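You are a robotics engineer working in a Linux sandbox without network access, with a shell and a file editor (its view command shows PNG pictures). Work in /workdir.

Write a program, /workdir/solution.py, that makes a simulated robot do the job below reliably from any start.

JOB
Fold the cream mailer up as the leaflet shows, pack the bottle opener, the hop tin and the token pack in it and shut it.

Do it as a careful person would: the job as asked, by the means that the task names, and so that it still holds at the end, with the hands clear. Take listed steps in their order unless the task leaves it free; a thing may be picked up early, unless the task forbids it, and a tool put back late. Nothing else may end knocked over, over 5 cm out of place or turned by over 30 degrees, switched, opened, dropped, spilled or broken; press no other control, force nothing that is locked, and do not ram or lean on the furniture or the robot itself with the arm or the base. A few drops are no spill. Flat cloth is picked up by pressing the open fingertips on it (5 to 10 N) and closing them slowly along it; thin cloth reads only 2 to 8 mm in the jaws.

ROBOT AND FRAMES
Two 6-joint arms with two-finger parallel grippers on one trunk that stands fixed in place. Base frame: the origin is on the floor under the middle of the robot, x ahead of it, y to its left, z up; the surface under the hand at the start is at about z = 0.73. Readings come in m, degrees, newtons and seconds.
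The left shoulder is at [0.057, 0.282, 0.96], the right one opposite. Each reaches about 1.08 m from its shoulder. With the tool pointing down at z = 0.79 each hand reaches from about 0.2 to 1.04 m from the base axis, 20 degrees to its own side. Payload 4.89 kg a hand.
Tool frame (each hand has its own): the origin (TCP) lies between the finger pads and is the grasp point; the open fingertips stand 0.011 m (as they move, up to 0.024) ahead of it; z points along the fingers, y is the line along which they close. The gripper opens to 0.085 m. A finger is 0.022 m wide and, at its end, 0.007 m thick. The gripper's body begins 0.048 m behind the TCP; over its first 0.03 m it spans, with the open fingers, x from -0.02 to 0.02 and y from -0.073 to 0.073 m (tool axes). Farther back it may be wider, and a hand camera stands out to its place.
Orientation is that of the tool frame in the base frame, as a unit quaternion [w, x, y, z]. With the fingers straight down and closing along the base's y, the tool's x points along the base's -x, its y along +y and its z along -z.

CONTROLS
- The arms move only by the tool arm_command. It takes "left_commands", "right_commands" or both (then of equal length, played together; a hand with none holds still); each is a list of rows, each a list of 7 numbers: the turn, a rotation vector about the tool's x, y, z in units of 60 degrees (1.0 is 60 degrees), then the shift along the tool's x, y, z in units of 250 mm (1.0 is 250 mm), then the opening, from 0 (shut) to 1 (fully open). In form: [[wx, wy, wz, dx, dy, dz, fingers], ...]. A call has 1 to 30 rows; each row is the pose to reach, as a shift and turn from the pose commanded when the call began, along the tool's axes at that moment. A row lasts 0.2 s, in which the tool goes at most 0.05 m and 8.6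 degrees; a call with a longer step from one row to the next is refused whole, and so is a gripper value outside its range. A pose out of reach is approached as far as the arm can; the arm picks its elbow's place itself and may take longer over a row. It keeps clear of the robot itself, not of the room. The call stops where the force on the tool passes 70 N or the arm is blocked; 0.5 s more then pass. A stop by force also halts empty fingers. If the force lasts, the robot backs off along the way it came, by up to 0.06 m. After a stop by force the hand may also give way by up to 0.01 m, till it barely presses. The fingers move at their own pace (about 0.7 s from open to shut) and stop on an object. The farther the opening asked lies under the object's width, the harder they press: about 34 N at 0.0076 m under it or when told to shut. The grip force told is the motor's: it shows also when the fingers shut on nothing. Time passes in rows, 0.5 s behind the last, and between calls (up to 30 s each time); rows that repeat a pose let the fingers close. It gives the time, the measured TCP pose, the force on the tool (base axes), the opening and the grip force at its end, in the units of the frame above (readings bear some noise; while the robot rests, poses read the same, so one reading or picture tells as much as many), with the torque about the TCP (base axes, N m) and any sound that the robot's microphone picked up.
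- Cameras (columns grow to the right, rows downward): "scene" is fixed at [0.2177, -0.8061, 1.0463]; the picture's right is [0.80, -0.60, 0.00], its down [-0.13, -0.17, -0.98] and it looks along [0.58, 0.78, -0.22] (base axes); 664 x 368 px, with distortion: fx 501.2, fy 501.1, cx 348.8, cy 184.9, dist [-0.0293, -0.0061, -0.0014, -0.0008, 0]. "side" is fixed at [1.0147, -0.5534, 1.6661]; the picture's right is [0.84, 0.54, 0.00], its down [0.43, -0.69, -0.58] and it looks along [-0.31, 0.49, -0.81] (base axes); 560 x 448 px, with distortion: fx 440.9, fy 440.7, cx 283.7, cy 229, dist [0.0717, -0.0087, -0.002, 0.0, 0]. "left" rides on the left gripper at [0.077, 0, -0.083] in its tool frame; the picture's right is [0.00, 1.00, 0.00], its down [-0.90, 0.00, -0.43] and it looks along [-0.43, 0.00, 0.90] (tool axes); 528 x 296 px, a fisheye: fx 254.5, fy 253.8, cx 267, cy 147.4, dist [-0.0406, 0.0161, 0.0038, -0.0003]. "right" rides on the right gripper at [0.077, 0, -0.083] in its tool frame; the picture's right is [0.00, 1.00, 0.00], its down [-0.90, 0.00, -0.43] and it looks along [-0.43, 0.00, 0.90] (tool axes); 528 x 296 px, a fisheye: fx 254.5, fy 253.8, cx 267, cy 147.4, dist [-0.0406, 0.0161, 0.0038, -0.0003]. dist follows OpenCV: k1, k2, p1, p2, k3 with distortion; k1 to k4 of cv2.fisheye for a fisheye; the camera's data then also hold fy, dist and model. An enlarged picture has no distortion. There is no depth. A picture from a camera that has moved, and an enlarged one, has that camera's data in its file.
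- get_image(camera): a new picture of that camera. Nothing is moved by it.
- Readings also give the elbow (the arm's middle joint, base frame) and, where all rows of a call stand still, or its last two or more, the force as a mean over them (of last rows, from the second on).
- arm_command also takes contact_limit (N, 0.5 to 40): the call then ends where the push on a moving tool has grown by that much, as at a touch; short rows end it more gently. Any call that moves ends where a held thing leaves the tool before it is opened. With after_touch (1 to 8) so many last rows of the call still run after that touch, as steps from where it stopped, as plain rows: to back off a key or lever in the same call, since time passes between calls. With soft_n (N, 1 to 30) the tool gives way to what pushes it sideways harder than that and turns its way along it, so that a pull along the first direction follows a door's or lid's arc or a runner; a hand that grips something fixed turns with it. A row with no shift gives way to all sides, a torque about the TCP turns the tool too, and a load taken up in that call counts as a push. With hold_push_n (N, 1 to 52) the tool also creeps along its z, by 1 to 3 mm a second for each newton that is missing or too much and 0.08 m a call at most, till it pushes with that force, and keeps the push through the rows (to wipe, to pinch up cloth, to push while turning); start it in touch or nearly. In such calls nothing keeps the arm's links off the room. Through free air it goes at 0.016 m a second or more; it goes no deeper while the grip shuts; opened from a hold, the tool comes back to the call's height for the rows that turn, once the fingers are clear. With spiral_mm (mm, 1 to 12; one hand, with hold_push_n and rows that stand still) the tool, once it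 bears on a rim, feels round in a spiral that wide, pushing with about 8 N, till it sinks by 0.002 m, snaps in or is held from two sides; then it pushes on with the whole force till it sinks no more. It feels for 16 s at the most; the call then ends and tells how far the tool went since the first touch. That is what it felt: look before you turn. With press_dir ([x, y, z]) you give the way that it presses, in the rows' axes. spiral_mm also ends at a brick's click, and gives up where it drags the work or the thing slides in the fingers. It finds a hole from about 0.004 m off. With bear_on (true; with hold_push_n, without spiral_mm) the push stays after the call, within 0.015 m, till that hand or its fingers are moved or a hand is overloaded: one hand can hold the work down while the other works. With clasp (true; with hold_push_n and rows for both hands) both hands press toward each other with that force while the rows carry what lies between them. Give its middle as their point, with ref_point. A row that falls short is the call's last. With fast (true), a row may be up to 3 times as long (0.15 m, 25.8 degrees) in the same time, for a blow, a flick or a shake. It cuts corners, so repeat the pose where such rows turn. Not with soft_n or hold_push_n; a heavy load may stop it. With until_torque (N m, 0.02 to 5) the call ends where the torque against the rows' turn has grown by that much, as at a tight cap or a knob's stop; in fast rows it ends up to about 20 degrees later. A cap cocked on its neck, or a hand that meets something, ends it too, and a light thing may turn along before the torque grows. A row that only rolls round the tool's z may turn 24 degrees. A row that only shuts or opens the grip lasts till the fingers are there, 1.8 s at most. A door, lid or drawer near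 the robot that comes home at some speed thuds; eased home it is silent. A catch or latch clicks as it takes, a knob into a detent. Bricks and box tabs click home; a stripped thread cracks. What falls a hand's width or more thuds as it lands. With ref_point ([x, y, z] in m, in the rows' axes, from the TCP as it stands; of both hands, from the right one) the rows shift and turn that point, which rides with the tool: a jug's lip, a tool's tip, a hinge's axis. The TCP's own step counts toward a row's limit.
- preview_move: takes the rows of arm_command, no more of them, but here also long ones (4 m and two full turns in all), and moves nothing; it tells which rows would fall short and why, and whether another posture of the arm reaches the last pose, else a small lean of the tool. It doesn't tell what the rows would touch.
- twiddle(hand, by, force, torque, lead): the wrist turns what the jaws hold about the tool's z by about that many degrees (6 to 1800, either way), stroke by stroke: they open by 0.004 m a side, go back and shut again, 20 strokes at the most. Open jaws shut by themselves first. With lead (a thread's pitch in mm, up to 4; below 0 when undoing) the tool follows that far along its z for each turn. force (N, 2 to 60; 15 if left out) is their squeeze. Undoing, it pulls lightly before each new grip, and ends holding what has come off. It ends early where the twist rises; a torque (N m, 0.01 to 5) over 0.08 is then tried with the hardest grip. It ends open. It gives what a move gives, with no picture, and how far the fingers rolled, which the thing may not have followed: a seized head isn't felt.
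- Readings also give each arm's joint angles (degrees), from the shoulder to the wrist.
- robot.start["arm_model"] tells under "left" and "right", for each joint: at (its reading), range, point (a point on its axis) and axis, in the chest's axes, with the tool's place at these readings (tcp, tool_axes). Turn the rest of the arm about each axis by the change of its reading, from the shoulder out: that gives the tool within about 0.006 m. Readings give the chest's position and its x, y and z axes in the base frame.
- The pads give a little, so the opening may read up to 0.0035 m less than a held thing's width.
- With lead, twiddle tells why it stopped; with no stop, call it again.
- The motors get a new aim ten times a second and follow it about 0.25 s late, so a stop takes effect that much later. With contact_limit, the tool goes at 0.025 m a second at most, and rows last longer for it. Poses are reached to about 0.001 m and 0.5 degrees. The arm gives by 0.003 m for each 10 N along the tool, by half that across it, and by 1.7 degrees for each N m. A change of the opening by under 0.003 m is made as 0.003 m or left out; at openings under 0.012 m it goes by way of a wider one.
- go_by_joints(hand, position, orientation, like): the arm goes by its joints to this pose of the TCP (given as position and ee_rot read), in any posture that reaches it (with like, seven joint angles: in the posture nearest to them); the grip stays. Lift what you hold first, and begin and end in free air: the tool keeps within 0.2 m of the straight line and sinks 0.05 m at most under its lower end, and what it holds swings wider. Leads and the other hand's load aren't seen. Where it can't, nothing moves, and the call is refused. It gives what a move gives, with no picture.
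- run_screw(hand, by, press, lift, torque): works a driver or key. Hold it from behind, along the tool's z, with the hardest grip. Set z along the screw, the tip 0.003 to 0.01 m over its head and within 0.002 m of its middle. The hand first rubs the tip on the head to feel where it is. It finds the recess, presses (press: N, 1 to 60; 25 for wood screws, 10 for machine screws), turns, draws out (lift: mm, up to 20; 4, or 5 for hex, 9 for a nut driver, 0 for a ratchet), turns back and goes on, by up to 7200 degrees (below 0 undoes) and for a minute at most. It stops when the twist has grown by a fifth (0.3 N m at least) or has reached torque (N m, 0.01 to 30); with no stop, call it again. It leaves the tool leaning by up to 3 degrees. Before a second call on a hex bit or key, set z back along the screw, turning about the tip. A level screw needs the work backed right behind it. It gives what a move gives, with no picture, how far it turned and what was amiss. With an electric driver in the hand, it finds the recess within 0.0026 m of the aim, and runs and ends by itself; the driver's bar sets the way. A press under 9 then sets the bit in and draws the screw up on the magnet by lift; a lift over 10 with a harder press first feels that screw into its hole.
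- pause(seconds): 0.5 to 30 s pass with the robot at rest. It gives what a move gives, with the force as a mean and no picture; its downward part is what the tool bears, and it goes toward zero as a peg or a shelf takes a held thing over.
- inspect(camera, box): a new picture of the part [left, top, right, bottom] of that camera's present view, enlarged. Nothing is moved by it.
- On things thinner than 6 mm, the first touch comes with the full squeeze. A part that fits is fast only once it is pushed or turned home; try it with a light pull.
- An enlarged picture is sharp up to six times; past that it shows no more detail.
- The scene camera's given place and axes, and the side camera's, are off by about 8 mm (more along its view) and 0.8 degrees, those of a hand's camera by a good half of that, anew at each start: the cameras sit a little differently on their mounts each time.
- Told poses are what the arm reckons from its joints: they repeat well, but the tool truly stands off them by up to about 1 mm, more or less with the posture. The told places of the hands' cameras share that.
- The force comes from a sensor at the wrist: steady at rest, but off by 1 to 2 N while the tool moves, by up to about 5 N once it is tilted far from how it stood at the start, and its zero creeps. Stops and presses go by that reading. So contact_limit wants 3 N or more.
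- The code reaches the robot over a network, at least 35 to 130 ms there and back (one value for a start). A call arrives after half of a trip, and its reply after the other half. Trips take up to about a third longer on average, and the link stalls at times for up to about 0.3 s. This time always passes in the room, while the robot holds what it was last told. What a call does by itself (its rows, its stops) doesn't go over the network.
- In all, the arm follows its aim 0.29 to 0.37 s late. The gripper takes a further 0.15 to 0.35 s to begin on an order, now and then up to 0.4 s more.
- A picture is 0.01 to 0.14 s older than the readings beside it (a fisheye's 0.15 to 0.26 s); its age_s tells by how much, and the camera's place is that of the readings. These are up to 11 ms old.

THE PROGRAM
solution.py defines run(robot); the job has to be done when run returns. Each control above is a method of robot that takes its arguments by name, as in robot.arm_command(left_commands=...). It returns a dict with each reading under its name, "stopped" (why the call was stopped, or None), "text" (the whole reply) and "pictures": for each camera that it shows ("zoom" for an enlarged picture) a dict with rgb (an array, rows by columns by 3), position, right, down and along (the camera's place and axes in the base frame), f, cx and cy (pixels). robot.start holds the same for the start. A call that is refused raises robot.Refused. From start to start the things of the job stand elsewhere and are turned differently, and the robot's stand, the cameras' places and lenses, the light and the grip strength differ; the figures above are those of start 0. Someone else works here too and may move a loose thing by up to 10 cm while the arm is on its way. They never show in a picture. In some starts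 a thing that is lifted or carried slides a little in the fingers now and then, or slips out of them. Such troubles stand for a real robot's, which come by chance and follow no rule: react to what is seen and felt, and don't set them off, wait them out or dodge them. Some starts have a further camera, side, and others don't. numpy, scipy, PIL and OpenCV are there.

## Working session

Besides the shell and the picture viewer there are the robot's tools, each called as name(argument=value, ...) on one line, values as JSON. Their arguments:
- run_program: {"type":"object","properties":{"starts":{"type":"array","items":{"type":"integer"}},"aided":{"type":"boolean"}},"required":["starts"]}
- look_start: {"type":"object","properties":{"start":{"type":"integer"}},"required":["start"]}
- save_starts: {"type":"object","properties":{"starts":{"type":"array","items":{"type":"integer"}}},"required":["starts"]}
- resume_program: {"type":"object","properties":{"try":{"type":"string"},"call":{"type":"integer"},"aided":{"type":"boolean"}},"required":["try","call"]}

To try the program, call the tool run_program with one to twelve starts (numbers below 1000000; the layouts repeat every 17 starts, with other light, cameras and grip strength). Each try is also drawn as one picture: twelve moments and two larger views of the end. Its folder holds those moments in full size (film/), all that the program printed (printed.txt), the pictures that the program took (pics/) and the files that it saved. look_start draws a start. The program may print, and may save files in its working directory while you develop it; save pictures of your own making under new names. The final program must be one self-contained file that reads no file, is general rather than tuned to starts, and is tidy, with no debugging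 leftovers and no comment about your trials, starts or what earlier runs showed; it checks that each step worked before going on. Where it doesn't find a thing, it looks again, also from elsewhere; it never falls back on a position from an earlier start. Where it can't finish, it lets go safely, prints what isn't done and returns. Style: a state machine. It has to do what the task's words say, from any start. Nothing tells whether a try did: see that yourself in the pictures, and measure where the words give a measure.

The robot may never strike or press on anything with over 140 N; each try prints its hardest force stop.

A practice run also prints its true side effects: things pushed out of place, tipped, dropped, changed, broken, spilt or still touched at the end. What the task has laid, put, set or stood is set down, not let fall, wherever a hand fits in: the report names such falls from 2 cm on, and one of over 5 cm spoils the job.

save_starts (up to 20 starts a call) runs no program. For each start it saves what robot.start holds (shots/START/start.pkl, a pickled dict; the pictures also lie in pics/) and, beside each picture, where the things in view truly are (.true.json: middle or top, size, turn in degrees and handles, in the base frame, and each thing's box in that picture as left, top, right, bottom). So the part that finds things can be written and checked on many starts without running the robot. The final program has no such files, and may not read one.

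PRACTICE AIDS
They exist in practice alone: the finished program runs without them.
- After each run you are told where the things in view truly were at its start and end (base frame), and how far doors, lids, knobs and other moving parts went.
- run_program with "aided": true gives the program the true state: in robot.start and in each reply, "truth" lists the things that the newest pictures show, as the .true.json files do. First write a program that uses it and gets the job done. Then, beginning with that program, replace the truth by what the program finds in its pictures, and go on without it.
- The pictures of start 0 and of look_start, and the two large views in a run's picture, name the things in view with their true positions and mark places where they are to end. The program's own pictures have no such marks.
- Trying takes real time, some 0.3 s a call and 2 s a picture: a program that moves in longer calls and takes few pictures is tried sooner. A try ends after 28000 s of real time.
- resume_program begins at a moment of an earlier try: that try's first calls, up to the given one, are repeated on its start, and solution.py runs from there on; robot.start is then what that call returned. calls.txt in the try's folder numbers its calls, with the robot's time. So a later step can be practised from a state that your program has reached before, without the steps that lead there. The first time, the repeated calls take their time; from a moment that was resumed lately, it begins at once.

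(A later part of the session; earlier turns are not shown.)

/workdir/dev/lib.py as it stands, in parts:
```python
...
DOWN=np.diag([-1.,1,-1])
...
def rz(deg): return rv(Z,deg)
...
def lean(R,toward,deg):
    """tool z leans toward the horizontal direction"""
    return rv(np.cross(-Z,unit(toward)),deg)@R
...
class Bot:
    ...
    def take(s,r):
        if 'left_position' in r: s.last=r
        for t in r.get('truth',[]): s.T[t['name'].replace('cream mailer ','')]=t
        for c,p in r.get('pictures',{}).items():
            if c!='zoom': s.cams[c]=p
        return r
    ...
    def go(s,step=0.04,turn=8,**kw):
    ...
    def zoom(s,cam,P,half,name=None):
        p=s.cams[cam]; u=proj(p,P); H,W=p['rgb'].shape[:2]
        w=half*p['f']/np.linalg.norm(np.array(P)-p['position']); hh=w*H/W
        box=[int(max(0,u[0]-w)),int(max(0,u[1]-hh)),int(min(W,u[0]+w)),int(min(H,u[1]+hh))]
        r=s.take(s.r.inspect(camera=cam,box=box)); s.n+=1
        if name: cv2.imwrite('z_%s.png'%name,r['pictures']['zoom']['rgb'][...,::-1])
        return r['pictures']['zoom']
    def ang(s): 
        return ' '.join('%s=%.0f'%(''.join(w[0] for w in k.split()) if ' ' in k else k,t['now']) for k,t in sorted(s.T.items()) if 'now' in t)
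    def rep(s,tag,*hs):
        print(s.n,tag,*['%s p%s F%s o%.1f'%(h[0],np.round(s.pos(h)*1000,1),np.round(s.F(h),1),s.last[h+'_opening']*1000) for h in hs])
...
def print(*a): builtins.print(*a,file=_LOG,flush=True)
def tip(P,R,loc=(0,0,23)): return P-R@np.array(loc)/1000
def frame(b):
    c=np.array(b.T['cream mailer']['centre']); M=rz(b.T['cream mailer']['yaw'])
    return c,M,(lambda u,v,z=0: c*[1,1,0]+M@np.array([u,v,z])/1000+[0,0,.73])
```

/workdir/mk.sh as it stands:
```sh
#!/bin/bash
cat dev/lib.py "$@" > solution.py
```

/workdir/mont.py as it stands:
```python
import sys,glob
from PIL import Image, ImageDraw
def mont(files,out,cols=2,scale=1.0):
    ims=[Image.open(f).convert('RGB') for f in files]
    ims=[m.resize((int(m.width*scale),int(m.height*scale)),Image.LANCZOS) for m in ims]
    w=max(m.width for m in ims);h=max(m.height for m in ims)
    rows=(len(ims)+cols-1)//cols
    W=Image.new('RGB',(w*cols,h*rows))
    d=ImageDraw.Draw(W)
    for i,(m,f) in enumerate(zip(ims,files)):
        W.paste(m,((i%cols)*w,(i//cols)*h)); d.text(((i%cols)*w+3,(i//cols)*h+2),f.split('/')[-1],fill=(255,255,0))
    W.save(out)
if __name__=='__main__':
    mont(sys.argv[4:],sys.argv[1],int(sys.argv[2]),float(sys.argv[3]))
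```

run_program(starts=[1], aided=true)

```text
start 1: the program ran to its end; ended at 17 s after 12 calls; force stops 0; side effects: gift is still touched; picture: runs/012_start1/film.png
truly, at the start (base frame, m): cream mailer middle [0.666, 0.11, 0.731], turned -88.0 degrees; bottle opener middle [0.716, 0.437, 0.739], turned 91.0 degrees; cream mailer inside top [0.67, 0.11, 0.733], turned -88.0 degrees; hop tin middle [0.805, 0.394, 0.739], turned -58.0 degrees; token pack middle [0.705, -0.196, 0.739], turned -145.0 degrees; cream mailer left inner wall middle [0.66, 0.314, 0.731], turned to 0.0 degrees (shut 90.0, open 0.0); cream mailer left wall top middle [0.661, 0.279, 0.731], turned to 0.0 degrees (shut 90.0, open 0.0); cream mailer right front ear middle [0.578, -0.02, 0.731], turned to -0.0 degrees (shut 90.0, open 0.0); cream mailer left outer wall middle [0.662, 0.245, 0.731], turned to 0.0 degrees (shut 90.0, open 0.0); cream mailer right wall top middle [0.671, -0.06, 0.731], turned to 0.0 degrees (shut 90.0, open 0.0); cream mailer left front ear middle [0.57, 0.234, 0.731], turned to -0.0 degrees (shut 90.0, open 0.0); cream mailer right inner wall middle [0.672, -0.095, 0.731], turned to 0.0 degrees (shut 90.0, open 0.0); cream mailer left back ear middle [0.754, 0.24, 0.731], turned to 0.0 degrees (shut 90.0, open 0.0); cream mailer right outer wall middle [0.67, -0.025, 0.731], turned to 0.0 degrees (shut 90.0, open 0.0); cream mailer front wall middle [0.573, 0.107, 0.731], turned to 0.0 degrees (shut 90.0, open 0.0); cream mailer left lid wing middle [0.848, 0.23, 0.731], turned to 0.0 degrees (shut 90.0, open 0.0)
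truly, at the end (base frame, m): cream mailer middle [0.671, 0.109, 0.731], turned -87.0 degrees; bottle opener middle [0.716, 0.437, 0.739], turned 91.0 degrees; cream mailer inside top [0.675, 0.11, 0.733], turned -87.0 degrees; hop tin middle [0.805, 0.394, 0.739], turned -58.0 degrees; token pack middle [0.705, -0.196, 0.739], turned -145.0 degrees; cream mailer front wall middle [0.578, 0.104, 0.732], turned to -0.0 degrees (shut 90.0, open 0.0); cream mailer back wall middle [0.764, 0.115, 0.731], turned to 0.0 degrees (shut 90.0, open 0.0); cream mailer left outer wall middle [0.663, 0.244, 0.732], turned to 0.0 degrees (shut 90.0, open 0.0); cream mailer left back ear middle [0.755, 0.242, 0.732], turned to 0.0 degrees (shut 90.0, open 0.0); cream mailer right front ear middle [0.587, -0.023, 0.732], turned to 0.0 degrees (shut 90.0, open 0.0); cream mailer left wall top middle [0.661, 0.279, 0.732], turned to -0.0 degrees (shut 90.0, open 0.0); cream mailer right outer wall middle [0.679, -0.025, 0.732], turned to 0.3 degrees (shut 90.0, open 0.0); cream mailer left front ear middle [0.572, 0.231, 0.732], turned to 0.0 degrees (shut 90.0, open 0.0); cream mailer left inner wall middle [0.659, 0.313, 0.732], turned to -0.0 degrees (shut 90.0, open 0.0); cream mailer lid middle [0.855, 0.12, 0.732], turned to -0.0 degrees (shut 90.0, open 0.0); cream mailer left lid wing middle [0.849, 0.236, 0.732], turned to 0.0 degrees (shut 90.0, open 0.0)
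truly, parts that move: cream mailer left inner wall turns from 90 (shut) to 0 (open) degrees: 0 at the start, 0 to 0 on the way, -0 at the end; cream mailer left wall top turns from 90 (shut) to 0 (open) degrees: 0 at the start, 0 to 0 on the way, -0 at the end; cream mailer right front ear turns from 90 (shut) to 0 (open) degrees: -0 at the start, -0 to -0 on the way, 0 at the end; cream mailer left outer wall turns from 90 (shut) to 0 (open) degrees: 0 at the start, 0 to 0.1 on the way, 0 at the end; cream mailer right wall top turns from 90 (shut) to 0 (open) degrees: 0 at the start, 0 to 0 on the way, -0 at the end; cream mailer left front ear turns from 90 (shut) to 0 (open) degrees: -0 at the start, -0 to -0 on the way, 0 at the end; cream mailer right inner wall turns from 90 (shut) to 0 (open) degrees: 0 at the start, 0 to 0 on the way, 0 at the end; cream mailer left back ear turns from 90 (shut) to 0 (open) degrees: 0 at the start, 0 to 0 on the way, 0 at the end
```

```bash
cd /workdir; d=$(ls -d runs/*|tail -1); cat $d/log.txt
```

```text
2 touch l p[698.4 168.1 757.4] F[-9.1 -0.6 28.7] o0.0
5 down fw=-0.0 c=[0.666, 0.11, 0.731] -88.0 r p[578.4  62.2 743. ] F[-0.2 -0.6  5. ] o85.3
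6 pre fw=-0.0 c=[0.669, 0.11, 0.731] -88.0 r p[589.   61.8 742.5] F[-11.9  -3.6   7. ] o85.6
7 arc5 fw=1.2 c=[0.669, 0.11, 0.731] -87.0 r p[589.6  61.2 744.2] F[-8.8 -3.5 -0.1] o85.6
8 arc12 fw=6.4 c=[0.67, 0.11, 0.731] -87.0 r p[590.8  60.8 750. ] F[-8.9 -4.9 -1.5] o85.6
9 arc20 fw=12.9 c=[0.67, 0.11, 0.731] -87.0 r p[592.8  61.1 757.9] F[-7.8 -3.1 -1.7] o85.6
10 arc30 fw=-0.0 c=[0.671, 0.109, 0.731] -87.0 r p[599.9  62.8 769.4] F[ 0.3 -0.1  0.1] o85.3
11 arc40 fw=-0.0 c=[0.671, 0.109, 0.731] -87.0 r p[605.5  62.8 777. ] F[0.  0.6 0.8] o85.3
12 rel fw=-0.0 c=[0.671, 0.109, 0.731] -87.0 r p[574.4  61.7 777.1] F[ 0.8 -0.5  0.1] o85.3
```

```bash
cd /workdir; cat > dev/e10.py <<'E'
def run(robot):
    b=Bot(robot); c,M,W=frame(b)
    D=M@rz(90)@DOWN
    b.go(left=[(tip(W(0,80,40),D),D,1)])
    b.zoom('scene',W(0,-80,20),0.12)
    def a(tag):
        b.rep(tag+' fw=%s c=%s %s'%(b.T['front wall']['now'],b.T['cream mailer']['centre'],b.T['cream mailer']['yaw']),'right')
    for i in range(4):
        c,M,W=frame(b); need=c[0]-0.575
        if need<0.006: break
        P=tip(W(0,110,0),D,(0,0,9.5)); d=np.array([-min(0.15,need*1.8),0,0])
        b.go(left=[(P+Z*0.02,),(P+Z*0.006,)]); b.go(left=[(P+Z*0.0012,),(P+Z*0.0012+d,),(P+Z*0.02+d,)],step=0.015); a('drag')
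    c,M,W=frame(b); D=M@rz(90)@DOWN
    RL=lean(rz(90)@D,M@[1,0,0],25)
    RR=lean(D,M@[0,1,0],45); U=45
    E=lambda v,z: tip(W(U,v,z),RR,(-11,0,23))
    def arc(th,r=50):
        t=np.radians(th); return E(-61.6-r*np.cos(t)-1.5*np.sin(t),1.5+r*np.sin(t)-1.5*np.cos(t))
    b.go(left=[(tip(W(-40,35,30),RL),RL,0),(tip(W(-40,35,12),RL),)],right=[(E(-150,100),RR,0),(E(-150,-14),)])
    r=b.go(left=[(None,)]*5,hold_push_n=15,bear_on=True,press_dir=list(RL.T@-Z)); a('hold')
    b.go(right=[(E(-118,-14),)],contact_limit=8); a('under')
    cur=-10
    for th in (10,25,45,70,90,110,130,150):
        b.go(right=[(arc(t),) for t in np.arange(th,cur,-10)[::-1]],step=0.015); a('to%d'%th)
        cur=max(th-70,-10)
        b.go(right=[(arc(t),) for t in np.arange(cur,th-5,15)[::-1]],step=0.03); a('rel')
    b.take(robot.pause(seconds=5)); a('rel2')
    print(b.ang())
E
./mk.sh dev/e10.py
```

```text
(no output)
```

run_program(starts=[1], aided=true)

```text
start 1: the program ran to its end; ended at 54 s after 28 calls; force stops 0; side effects: gift is still touched; picture: runs/013_start1/film.png
truly, at the start (base frame, m): cream mailer middle [0.666, 0.11, 0.731], turned -88.0 degrees; bottle opener middle [0.716, 0.437, 0.739], turned 91.0 degrees; cream mailer inside top [0.67, 0.11, 0.733], turned -88.0 degrees; hop tin middle [0.805, 0.394, 0.739], turned -58.0 degrees; token pack middle [0.705, -0.196, 0.739], turned -145.0 degrees; cream mailer left inner wall middle [0.66, 0.314, 0.731], turned to 0.0 degrees (shut 90.0, open 0.0); cream mailer left wall top middle [0.661, 0.279, 0.731], turned to 0.0 degrees (shut 90.0, open 0.0); cream mailer right front ear middle [0.578, -0.02, 0.731], turned to -0.0 degrees (shut 90.0, open 0.0); cream mailer left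 outer wall middle [0.662, 0.245, 0.731], turned to 0.0 degrees (shut 90.0, open 0.0); cream mailer right wall top middle [0.671, -0.06, 0.731], turned to 0.0 degrees (shut 90.0, open 0.0); cream mailer left front ear middle [0.57, 0.234, 0.731], turned to -0.0 degrees (shut 90.0, open 0.0); cream mailer right inner wall middle [0.672, -0.095, 0.731], turned to 0.0 degrees (shut 90.0, open 0.0); cream mailer left back ear middle [0.754, 0.24, 0.731], turned to 0.0 degrees (shut 90.0, open 0.0); cream mailer right outer wall middle [0.67, -0.025, 0.731], turned to 0.0 degrees (shut 90.0, open 0.0); cream mailer front wall middle [0.573, 0.107, 0.731], turned to 0.0 degrees (shut 90.0, open 0.0); cream mailer left lid wing middle [0.848, 0.23, 0.731], turned to 0.0 degrees (shut 90.0, open 0.0)
truly, at the end (base frame, m): cream mailer middle [0.592, 0.102, 0.731], turned -79.0 degrees; bottle opener middle [0.716, 0.437, 0.739], turned 91.0 degrees; cream mailer inside top [0.596, 0.103, 0.733], turned -79.0 degrees; hop tin middle [0.805, 0.394, 0.739], turned -58.0 degrees; token pack middle [0.705, -0.196, 0.739], turned -145.0 degrees; cream mailer front wall middle [0.52, 0.088, 0.76], turned to 67.4 degrees (shut 90.0, open 0.0); cream mailer back wall middle [0.684, 0.12, 0.732], turned to 0.0 degrees (shut 90.0, open 0.0); cream mailer left back ear middle [0.658, 0.245, 0.732], turned to 0.3 degrees (shut 90.0, open 0.0); cream mailer left outer wall middle [0.567, 0.235, 0.732], turned to 0.1 degrees (shut 90.0, open 0.0); cream mailer right front ear middle [0.544, -0.037, 0.759], turned to -0.3 degrees (shut 90.0, open 0.0); cream mailer left wall top middle [0.56, 0.269, 0.732], turned to 0.0 degrees (shut 90.0, open 0.0); cream mailer left front ear middle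 [0.496, 0.214, 0.759], turned to -0.3 degrees (shut 90.0, open 0.0); cream mailer lid middle [0.773, 0.137, 0.732], turned to -0.0 degrees (shut 90.0, open 0.0); cream mailer left lid wing middle [0.752, 0.25, 0.732], turned to 0.1 degrees (shut 90.0, open 0.0); cream mailer left inner wall middle [0.554, 0.303, 0.732], turned to 0.0 degrees (shut 90.0, open 0.0); cream mailer right outer wall middle [0.617, -0.03, 0.732], turned to 0.1 degrees (shut 90.0, open 0.0)
truly, parts that move: cream mailer left inner wall turns from 90 (shut) to 0 (open) degrees: 0 at the start, 0 to 0 on the way, 0 at the end; cream mailer left wall top turns from 90 (shut) to 0 (open) degrees: 0 at the start, 0 to 0 on the way, 0 at the end; cream mailer right front ear turns from 90 (shut) to 0 (open) degrees: -0 at the start, -0.3 to -0 on the way, -0.3 at the end; cream mailer left outer wall turns from 90 (shut) to 0 (open) degrees: 0 at the start, 0 to 2.2 on the way, 0.1 at the end; cream mailer right wall top turns from 90 (shut) to 0 (open) degrees: 0 at the start, 0 to 0 on the way, -0 at the end; cream mailer left front ear turns from 90 (shut) to 0 (open) degrees: -0 at the start, -0.3 to -0 on the way, -0.3 at the end; cream mailer right inner wall turns from 90 (shut) to 0 (open) degrees: 0 at the start, 0 to 0 on the way, 0 at the end; cream mailer left back ear turns from 90 (shut) to 0 (open) degrees: 0 at the start, 0 to 0.3 on the way, 0.3 at the end
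```

```bash
cd /workdir; d=$(ls -d runs/*|tail -1); cat $d/log.txt
```

```text
4 drag fw=0.1 c=[0.596, 0.108, 0.731] -88.0 r p[ 555.9  -70.3 1069.8] F[ 0.  -0.2  0.4] o85.3
6 drag fw=0.1 c=[0.582, 0.107, 0.731] -88.0 r p[ 555.9  -70.3 1069.9] F[-0.2  0.4  0.4] o85.3
8 drag fw=0.1 c=[0.58, 0.107, 0.731] -88.0 r p[ 555.9  -70.3 1069.9] F[ 0.5 -0.3  0. ] o85.3
  !! right hand out of reach, approached as far as the arm can row 11 (row 11: the arm would meet the robot's body; short by 0.012 m and 0.0 degrees)
10 hold fw=0.1 c=[0.58, 0.107, 0.731] -88.0 r p[406.8  56.  736.1] F[ 0.4 -1.5  0.2] o0.0
11 under fw=0.1 c=[0.58, 0.107, 0.731] -88.0 r p[439.2  55.9 724.6] F[ 1.2 -0.7 -0.3] o0.0
12 to10 fw=7.3 c=[0.582, 0.107, 0.734] -87.0 r p[445.6  55.8 746.3] F[-1.2 -2.3 -2.6] o0.0
13 rel fw=2.7 c=[0.582, 0.107, 0.731] -87.0 r p[447.4  56.5 730.1] F[-1.  -2.  -0.6] o0.0
14 to25 fw=9.8 c=[0.583, 0.107, 0.738] -87.0 r p[449.2  55.7 759.8] F[-3.7 -2.2 -2.2] o0.0
15 rel fw=1.9 c=[0.583, 0.107, 0.731] -87.0 r p[446.9  56.9 730.6] F[ 1.4 -1.  -0.9] o0.0
16 to45 fw=13.1 c=[0.585, 0.106, 0.743] -86.0 r p[458.3  56.7 773.9] F[-1.9 -0.9 -3.1] o0.0
17 rel fw=1.1 c=[0.584, 0.106, 0.731] -86.0 r p[447.4  56.8 730. ] F[ 0.6 -1.4 -1.2] o0.0
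18 to70 fw=26.3 c=[0.588, 0.105, 0.745] -85.0 r p[476.5  57.4 786.8] F[-5.2 -1.4 -1.2] o0.0
19 rel fw=9.3 c=[0.585, 0.106, 0.731] -85.0 r p[445.7  56.9 738.8] F[ 0.2 -0.6  0. ] o0.0
20 to90 fw=32.7 c=[0.591, 0.104, 0.746] -82.0 r p[491.9  58.  789.8] F[-7.6 -2.4 -1.9] o0.0
21 rel fw=18.4 c=[0.587, 0.104, 0.731] -83.0 r p[448.3  56.5 756.1] F[ 0.5 -0.7  0. ] o0.0
22 to110 fw=85.4 c=[0.593, 0.102, 0.734] -79.0 r p[510.2  58.9 787.2] F[-4.4 -1.9 -0.6] o0.0
23 rel fw=40.8 c=[0.592, 0.102, 0.731] -79.0 r p[457.3  56.3 771.2] F[ 1.  -1.1  0. ] o0.0
24 to130 fw=110.0 c=[0.592, 0.102, 0.731] -79.0 r p[526.4  59.5 781.1] F[-3.6  0.2  2.7] o0.0
25 rel fw=54.0 c=[0.592, 0.102, 0.731] -79.0 r p[469.9  56.9 782.4] F[ 0.9 -0.8  0.3] o0.0
26 to150 fw=134.1 c=[0.592, 0.102, 0.731] -79.0 r p[538.1  60.3 768.4] F[-3.  -0.8  6.6] o0.0
27 rel fw=67.5 c=[0.592, 0.102, 0.731] -79.0 r p[486.2  57.9 788.4] F[ 1.4 -1.2  0.4] o0.0
27 rel2 fw=67.4 c=[0.592, 0.102, 0.731] -79.0 r p[486.   57.9 788.6] F[ 1.2 -1.   0.3] o0.0
bw=0 fw=67 lbe=0 lfe=-0 liw=0 llw=0 low=0 lwt=0 lid=-0 rbe=0 rfe=-0 riw=0 rlw=0 row=0 rwt=-0 tf=0
```

```bash
cd /workdir; cat > dev/e11.py <<'E'
def run(robot):
    b=Bot(robot); c,M,W=frame(b)
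    def a(tag):
        b.rep(tag+' fw=%s c=%s %s'%(b.T['front wall']['now'],b.T['cream mailer']['centre'],b.T['cream mailer']['yaw']),'right')
    D=M@rz(90)@DOWN; U=45
    def arc(th,r=50):
        RR=lean(D,M@[0,1,0],float(np.clip(178-th,0,45)))
        t=np.radians(th); return (tip(W(U,-61.6-r*np.cos(t)-1.5*np.sin(t),1.5+r*np.sin(t)-1.5*np.cos(t)),RR,(-11,0,23)),RR)
    cur=65
    b.go(right=[arc(60)])
    for th,dw in ((134,0),(134,12),(150,0),(165,0),(175,0),(180,0),(184,4)):
        b.go(right=[arc(t) for t in np.arange(th,cur,-12)[::-1]],step=0.015); a('to%d'%th)
        if dw: b.take(robot.pause(seconds=dw)); a('dwell')
        cur=th*0.5-8
        b.go(right=[arc(t) for t in np.arange(cur,th-5,15)[::-1]],step=0.03); a('rel')
    b.take(robot.pause(seconds=5)); a('rel2')
    print(b.ang())
E
./mk.sh dev/e11.py; tail -3 runs/013_start1/calls.txt
```

```text
26 46.6 s arm_command
27 48.3 s arm_command
28 53.8 s pause
```

resume_program(try="013_start1", call=28, aided=true)

```text
start 1: the program ran to its end; ended at 94 s after 14 calls; force stops 1, the hardest at 70 N; side effects: gift is still touched; gift front is still touched; picture: runs/014_start1/film.png
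truly, at the start (base frame, m): cream mailer middle [0.666, 0.11, 0.731], turned -88.0 degrees; bottle opener middle [0.716, 0.437, 0.739], turned 91.0 degrees; cream mailer inside top [0.67, 0.11, 0.733], turned -88.0 degrees; hop tin middle [0.805, 0.394, 0.739], turned -58.0 degrees; token pack middle [0.705, -0.196, 0.739], turned -145.0 degrees; cream mailer left inner wall middle [0.66, 0.314, 0.731], turned to 0.0 degrees (shut 90.0, open 0.0); cream mailer left wall top middle [0.661, 0.279, 0.731], turned to 0.0 degrees (shut 90.0, open 0.0); cream mailer right front ear middle [0.578, -0.02, 0.731], turned to -0.0 degrees (shut 90.0, open 0.0); cream mailer left outer wall middle [0.662, 0.245, 0.731], turned to 0.0 degrees (shut 90.0, open 0.0); cream mailer right wall top middle [0.671, -0.06, 0.731], turned to 0.0 degrees (shut 90.0, open 0.0); cream mailer left front ear middle [0.57, 0.234, 0.731], turned to -0.0 degrees (shut 90.0, open 0.0); cream mailer right inner wall middle [0.672, -0.095, 0.731], turned to 0.0 degrees (shut 90.0, open 0.0); cream mailer left back ear middle [0.754, 0.24, 0.731], turned to 0.0 degrees (shut 90.0, open 0.0); cream mailer right outer wall middle [0.67, -0.025, 0.731], turned to 0.0 degrees (shut 90.0, open 0.0); cream mailer front wall middle [0.573, 0.107, 0.731], turned to 0.0 degrees (shut 90.0, open 0.0); cream mailer left lid wing middle [0.848, 0.23, 0.731], turned to 0.0 degrees (shut 90.0, open 0.0)
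truly, at the end (base frame, m): cream mailer middle [0.601, 0.103, 0.731], turned -77.0 degrees; bottle opener middle [0.716, 0.437, 0.739], turned 91.0 degrees; cream mailer inside top [0.605, 0.104, 0.733], turned -77.0 degrees; hop tin middle [0.805, 0.394, 0.739], turned -58.0 degrees; token pack middle [0.705, -0.196, 0.739], turned -145.0 degrees; cream mailer front wall middle [0.569, 0.095, 0.744], turned to 155.9 degrees (shut 90.0, open 0.0); cream mailer right front ear middle [0.583, -0.015, 0.767], turned to -66.8 degrees (shut 90.0, open 0.0); cream mailer back wall middle [0.691, 0.124, 0.732], turned to 0.1 degrees (shut 90.0, open 0.0); cream mailer left outer wall middle [0.57, 0.234, 0.732], turned to 0.4 degrees (shut 90.0, open 0.0); cream mailer left front ear middle [0.533, 0.201, 0.767], turned to -66.8 degrees (shut 90.0, open 0.0); cream mailer left back ear middle [0.661, 0.247, 0.732], turned to 1.3 degrees (shut 90.0, open 0.0); cream mailer right outer wall middle [0.631, -0.029, 0.732], turned to 0.4 degrees (shut 90.0, open 0.0); cream mailer left wall top middle [0.562, 0.268, 0.732], turned to -0.1 degrees (shut 90.0, open 0.0); cream mailer right wall top middle [0.639, -0.063, 0.732], turned to -0.1 degrees (shut 90.0, open 0.0); cream mailer right back ear middle [0.719, -0.001, 0.732], turned to 0.3 degrees (shut 90.0, open 0.0); cream mailer lid middle [0.78, 0.144, 0.732], turned to -0.1 degrees (shut 90.0, open 0.0)
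truly, parts that move: cream mailer left inner wall turns from 90 (shut) to 0 (open) degrees: 0 at the start, -0.1 to 0 on the way, -0.1 at the end; cream mailer left wall top turns from 90 (shut) to 0 (open) degrees: 0 at the start, -0.1 to 0 on the way, -0.1 at the end; cream mailer right front ear turns from 90 (shut) to 0 (open) degrees: -0 at the start, -78.8 to -0 on the way, -66.8 at the end; cream mailer left outer wall turns from 90 (shut) to 0 (open) degrees: 0 at the start, 0 to 2.2 on the way, 0.4 at the end; cream mailer right wall top turns from 90 (shut) to 0 (open) degrees: 0 at the start, -0.1 to 0 on the way, -0.1 at the end; cream mailer left front ear turns from 90 (shut) to 0 (open) degrees: -0 at the start, -78.8 to -0 on the way, -66.8 at the end; cream mailer right inner wall turns from 90 (shut) to 0 (open) degrees: 0 at the start, 0 to 0 on the way, 0 at the end; cream mailer left back ear turns from 90 (shut) to 0 (open) degrees: 0 at the start, 0 to 1.4 on the way, 1.3 at the end
```

```bash
cd /workdir; d=$(ls -d runs/*|tail -1); cat $d/log.txt
```

```text
2 to134 fw=134.0 c=[0.592, 0.102, 0.731] -79.0 r p[549.4  48.2 777.9] F[-2.9 -1.1  0.7] o0.0
3 rel fw=70.3 c=[0.592, 0.102, 0.731] -79.0 r p[490.5  36.1 782.2] F[ 1.4 -1.1 -0.5] o0.0
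4 to134 fw=133.9 c=[0.592, 0.102, 0.731] -79.0 r p[549.3  48.2 778.6] F[-2.9 -2.   1.1] o0.0
4 dwell fw=134.0 c=[0.592, 0.102, 0.731] -79.0 r p[549.5  48.1 778.6] F[-2.8 -2.2  0.6] o0.0
5 rel fw=79.4 c=[0.592, 0.102, 0.731] -79.0 r p[490.3  36.8 782. ] F[ 1.1 -1.  -0.1] o0.0
6 to150 fw=143.7 c=[0.593, 0.102, 0.731] -78.0 r p[560.1  50.6 777.8] F[-7.9 -2.6 11. ] o0.0
7 rel fw=81.7 c=[0.593, 0.102, 0.731] -78.0 r p[496.6  37.5 785.7] F[ 0.1 -1.  -0.9] o0.0
8 to165 fw=153.4 c=[0.595, 0.102, 0.731] -78.0 r p[570.1  52.7 774.7] F[-9.9 -4.  17.7] o0.0
9 rel fw=86.0 c=[0.595, 0.102, 0.731] -78.0 r p[502.3  39.1 788. ] F[ 0.8 -1.  -0.6] o0.0
10 to175 fw=161.5 c=[0.595, 0.102, 0.731] -78.0 r p[575.3  53.4 770.3] F[-13.6  -4.3  23.7] o0.0
11 rel fw=90.1 c=[0.595, 0.102, 0.731] -77.0 r p[506.2  39.7 789.3] F[ 1.3 -0.6 -0.7] o0.0
12 to180 fw=161.9 c=[0.596, 0.102, 0.731] -77.0 r p[576.4  54.1 770.4] F[-14.2  -6.3  34. ] o0.0
STOP stopped in row 3 (left hand): the force on the tool passed its limit at 70 N (the readings are from after the stop); the commanded pose is now the measured one
```

```bash
cd /workdir
d=runs/013_start1; ls $d/film; python3 -c "
from PIL import Image
im=Image.open('$d/film.png');print(im.size); im.thumbnail((1400,1400)); im.save('m.png')"
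```

```text
00_0s.png
01_7s.png
02_13s.png
03_13s.png
04_20s.png
05_26s.png
06_32s.png
07_38s.png
08_44s.png
09_44s.png
10_54s.png
11_54s.png
(1280, 1000)
```

View /workdir/m.png

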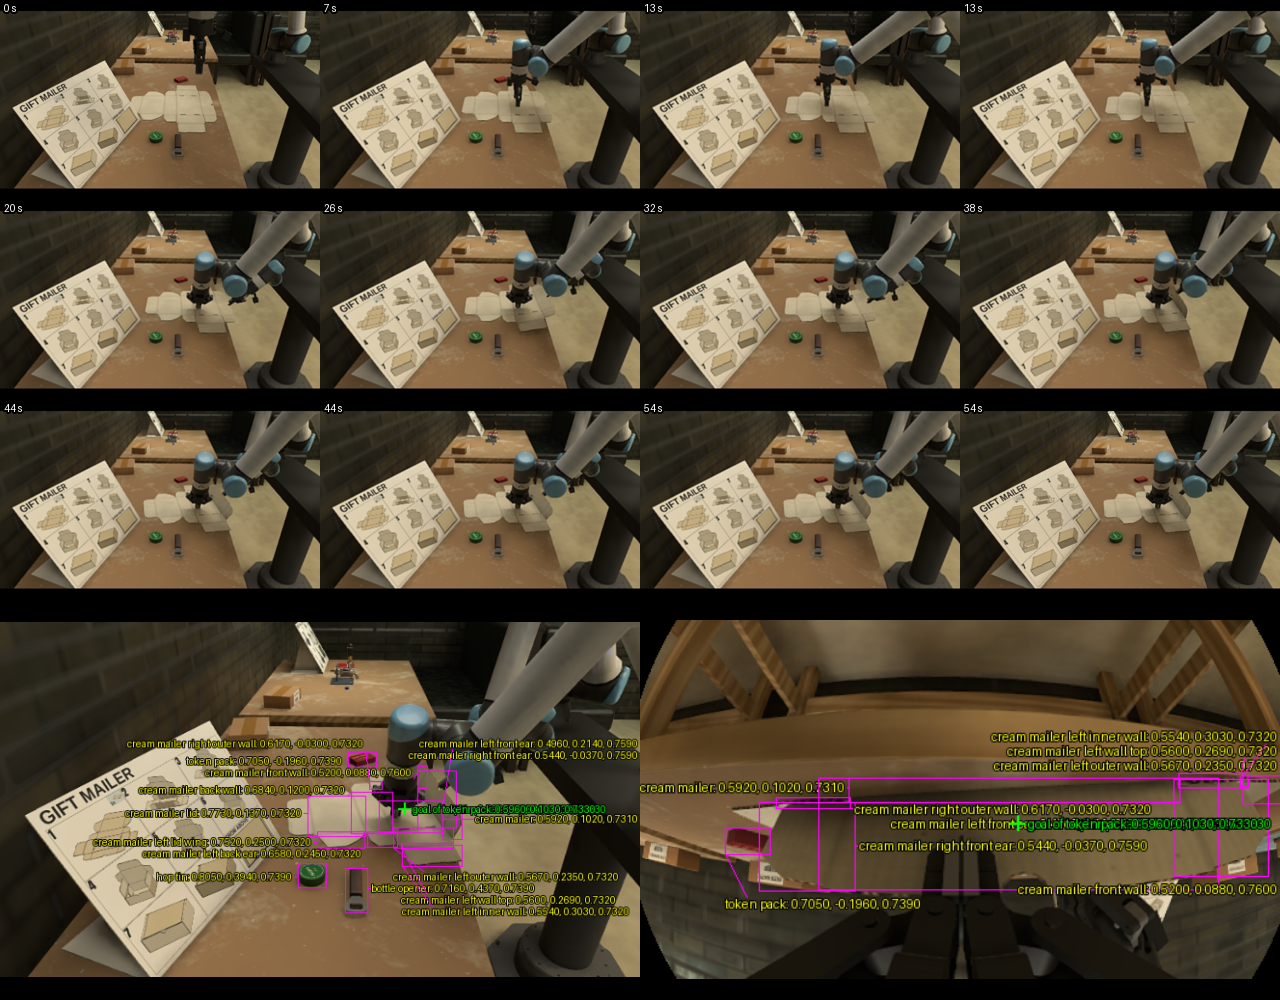

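```bash
cd /workdir && cat dev/lib.py && ls . dev runs shots/0 start0/pics
```

```text
import numpy as np, cv2, json, time
from scipy.spatial.transform import Rotation as Rot
np.set_printoptions(precision=4,suppress=True,linewidth=200)
DOWN=np.diag([-1.,1,-1])
Z=np.array([0,0,1.])
def rv(axis,deg): 
    a=np.array(axis,float); return Rot.from_rotvec(a/np.linalg.norm(a)*np.radians(deg)).as_matrix()
def rz(deg): return rv(Z,deg)
def unit(a): a=np.array(a,float); return a/np.linalg.norm(a)
def qmat(q): return Rot.from_quat([q[1],q[2],q[3],q[0]]).as_matrix()
def matq(R): q=Rot.from_matrix(R).as_quat(); return [q[3],q[0],q[1],q[2]]
def lean(R,toward,deg):
    """tool z leans toward the horizontal direction"""
    return rv(np.cross(-Z,unit(toward)),deg)@R
def proj(p,P):
    d=np.asarray(P,float)-p['position']; x=d@p['right'];y=d@p['down'];z=d@p['along']
    if p.get('model')=='fisheye':
        r=np.hypot(x,y)+1e-12;t=np.arctan2(r,z);k=p['dist'];td=t*(1+k[0]*t**2+k[1]*t**4+k[2]*t**6+k[3]*t**8)
        return np.stack([p['f']*td*x/r+p['cx'],p['fy']*td*y/r+p['cy']],-1)
    x=x/z;y=y/z
    if 'dist' in p:
        k=p['dist'];r2=x*x+y*y;s=1+k[0]*r2+k[1]*r2**2+k[4]*r2**3
        x,y=x*s+2*k[2]*x*y+k[3]*(r2+2*x*x),y*s+k[2]*(r2+2*y*y)+2*k[3]*x*y
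    return np.stack([p['f']*x+p['cx'],p.get('fy',p['f'])*y+p['cy']],-1)
class Bot:
    def __init__(s,robot):
        s.r=robot; s.last=robot.start; s.cmd={}; s.T={}; s.n=0; s.cams=dict(robot.start.get('pictures',{}))
        s.take(robot.start)
        for h in ('left','right'):
            s.sync(h); s.cmd[h][2]=min(1,s.last[h+'_opening']/0.085)
    def take(s,r):
        if 'left_position' in r: s.last=r
        for t in r.get('truth',[]): s.T[t['name'].replace('cream mailer ','')]=t
        for c,p in r.get('pictures',{}).items():
            if c!='zoom': s.cams[c]=p
        return r
    def pos(s,h): return np.array(s.last[h+'_position'],float)
    def rot(s,h): return qmat(s.last[h+'_ee_rot'])
    def F(s,h): return np.array(s.last[h+'_contact_force'],float)
    def sync(s,h):
        g=s.cmd[h][2] if h in s.cmd else 1
        s.cmd[h]=[s.pos(h),s.rot(h),g]
    def dense(s,h,wps,step,turn):
        p,R,g=s.cmd[h]; out=[]
        for w in wps:
            p1=p if w[0] is None else np.array(w[0],float); R1=R if len(w)<2 or w[1] is None else w[1]; g1=g if len(w)<3 or w[2] is None else w[2]
            w_=Rot.from_matrix(R.T@R1).as_rotvec()
            n=int(max(1,np.ceil(np.linalg.norm(p1-p)/step-1e-6),np.ceil(np.degrees(np.linalg.norm(w_))/turn-1e-6)))
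            for i in range(1,n+1): out.append([p+(p1-p)*i/n,R@Rot.from_rotvec(w_*i/n).as_matrix(),g1])
            p,R,g=p1,R1,g1
        return out
    def go(s,step=0.04,turn=8,**kw):
        paths={h:s.dense(h,kw.pop(h),step,turn) for h in ('left','right') if h in kw}
        n=max(len(v) for v in paths.values())
        for h,v in paths.items(): paths[h]=v+[v[-1]]*(n-len(v))
        for i in range(0,n,30):
            a=dict(kw)
            for h,v in paths.items():
                p0,R0,_=s.cmd[h]
                a[h+'_commands']=[[*map(float,np.degrees(Rot.from_matrix(R0.T@R).as_rotvec())/60),*map(float,R0.T@(p-p0)/0.25),float(g)] for p,R,g in v[i:i+30]]
            r=s.take(s.r.arm_command(**a)); s.n+=1
            for h,v in paths.items():
                s.cmd[h]=list(v[min(i+29,n-1)])
                if r['stopped'] or 'hold_push_n' in kw or 'soft_n' in kw or 'out of reach' in r['text']: s.sync(h)
            for k in r:
                if 'reach' in k or 'clear' in k or 'sound' in k or 'heard' in k: print('  !!',k,r[k])
            if r['stopped']:
                if 'contact_limit' not in kw: print('STOP',r['stopped']); raise SystemExit
                return r
        return r
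    def mv(s,h,p=None,R=None,g=None,**kw): return s.go(**{h:[(p,R,g)]},**kw)
    def zoom(s,cam,P,half,name=None):
        p=s.cams[cam]; u=proj(p,P); H,W=p['rgb'].shape[:2]
        w=half*p['f']/np.linalg.norm(np.array(P)-p['position']); hh=w*H/W
        box=[int(max(0,u[0]-w)),int(max(0,u[1]-hh)),int(min(W,u[0]+w)),int(min(H,u[1]+hh))]
        r=s.take(s.r.inspect(camera=cam,box=box)); s.n+=1
        if name: cv2.imwrite('z_%s.png'%name,r['pictures']['zoom']['rgb'][...,::-1])
        return r['pictures']['zoom']
    def ang(s): 
        return ' '.join('%s=%.0f'%(''.join(w[0] for w in k.split()) if ' ' in k else k,t['now']) for k,t in sorted(s.T.items()) if 'now' in t)
    def rep(s,tag,*hs):
        print(s.n,tag,*['%s p%s F%s o%.1f'%(h[0],np.round(s.pos(h)*1000,1),np.round(s.F(h),1),s.last[h+'_opening']*1000) for h in hs])
import builtins
_LOG=open('log.txt','w') if not __import__('os').path.exists('mk.sh') else __import__('sys').stdout
def print(*a): builtins.print(*a,file=_LOG,flush=True)
def tip(P,R,loc=(0,0,23)): return P-R@np.array(loc)/1000
def frame(b):
    c=np.array(b.T['cream mailer']['centre']); M=rz(b.T['cream mailer']['yaw'])
    return c,M,(lambda u,v,z=0: c*[1,1,0]+M@np.array([u,v,z])/1000+[0,0,.73])
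.:
dev
geo.py
m.png
m2.png
m_scene.png
mk.sh
mont.py
pics
runs
shots
solution.py
start0
summ.py
t.py
top.py

dev:
e1.py
e10.py
e11.py
e2.py
e3.py
e4.py
e5.py
e6.py
e7.py
e8.py
e9.py
lib.py
util.py

runs:
002_start11
003_start1
004_start1
005_start1
006_start1
007_start1
008_start1
009_start1
010_start1
011_start1
012_start1
013_start1
014_start1

shots/0:
pics
start.pkl

start0/pics:
000_left.json
000_left.png
000_right.json
000_right.png
000_scene.json
000_scene.png
000_side.json
000_side.png
```

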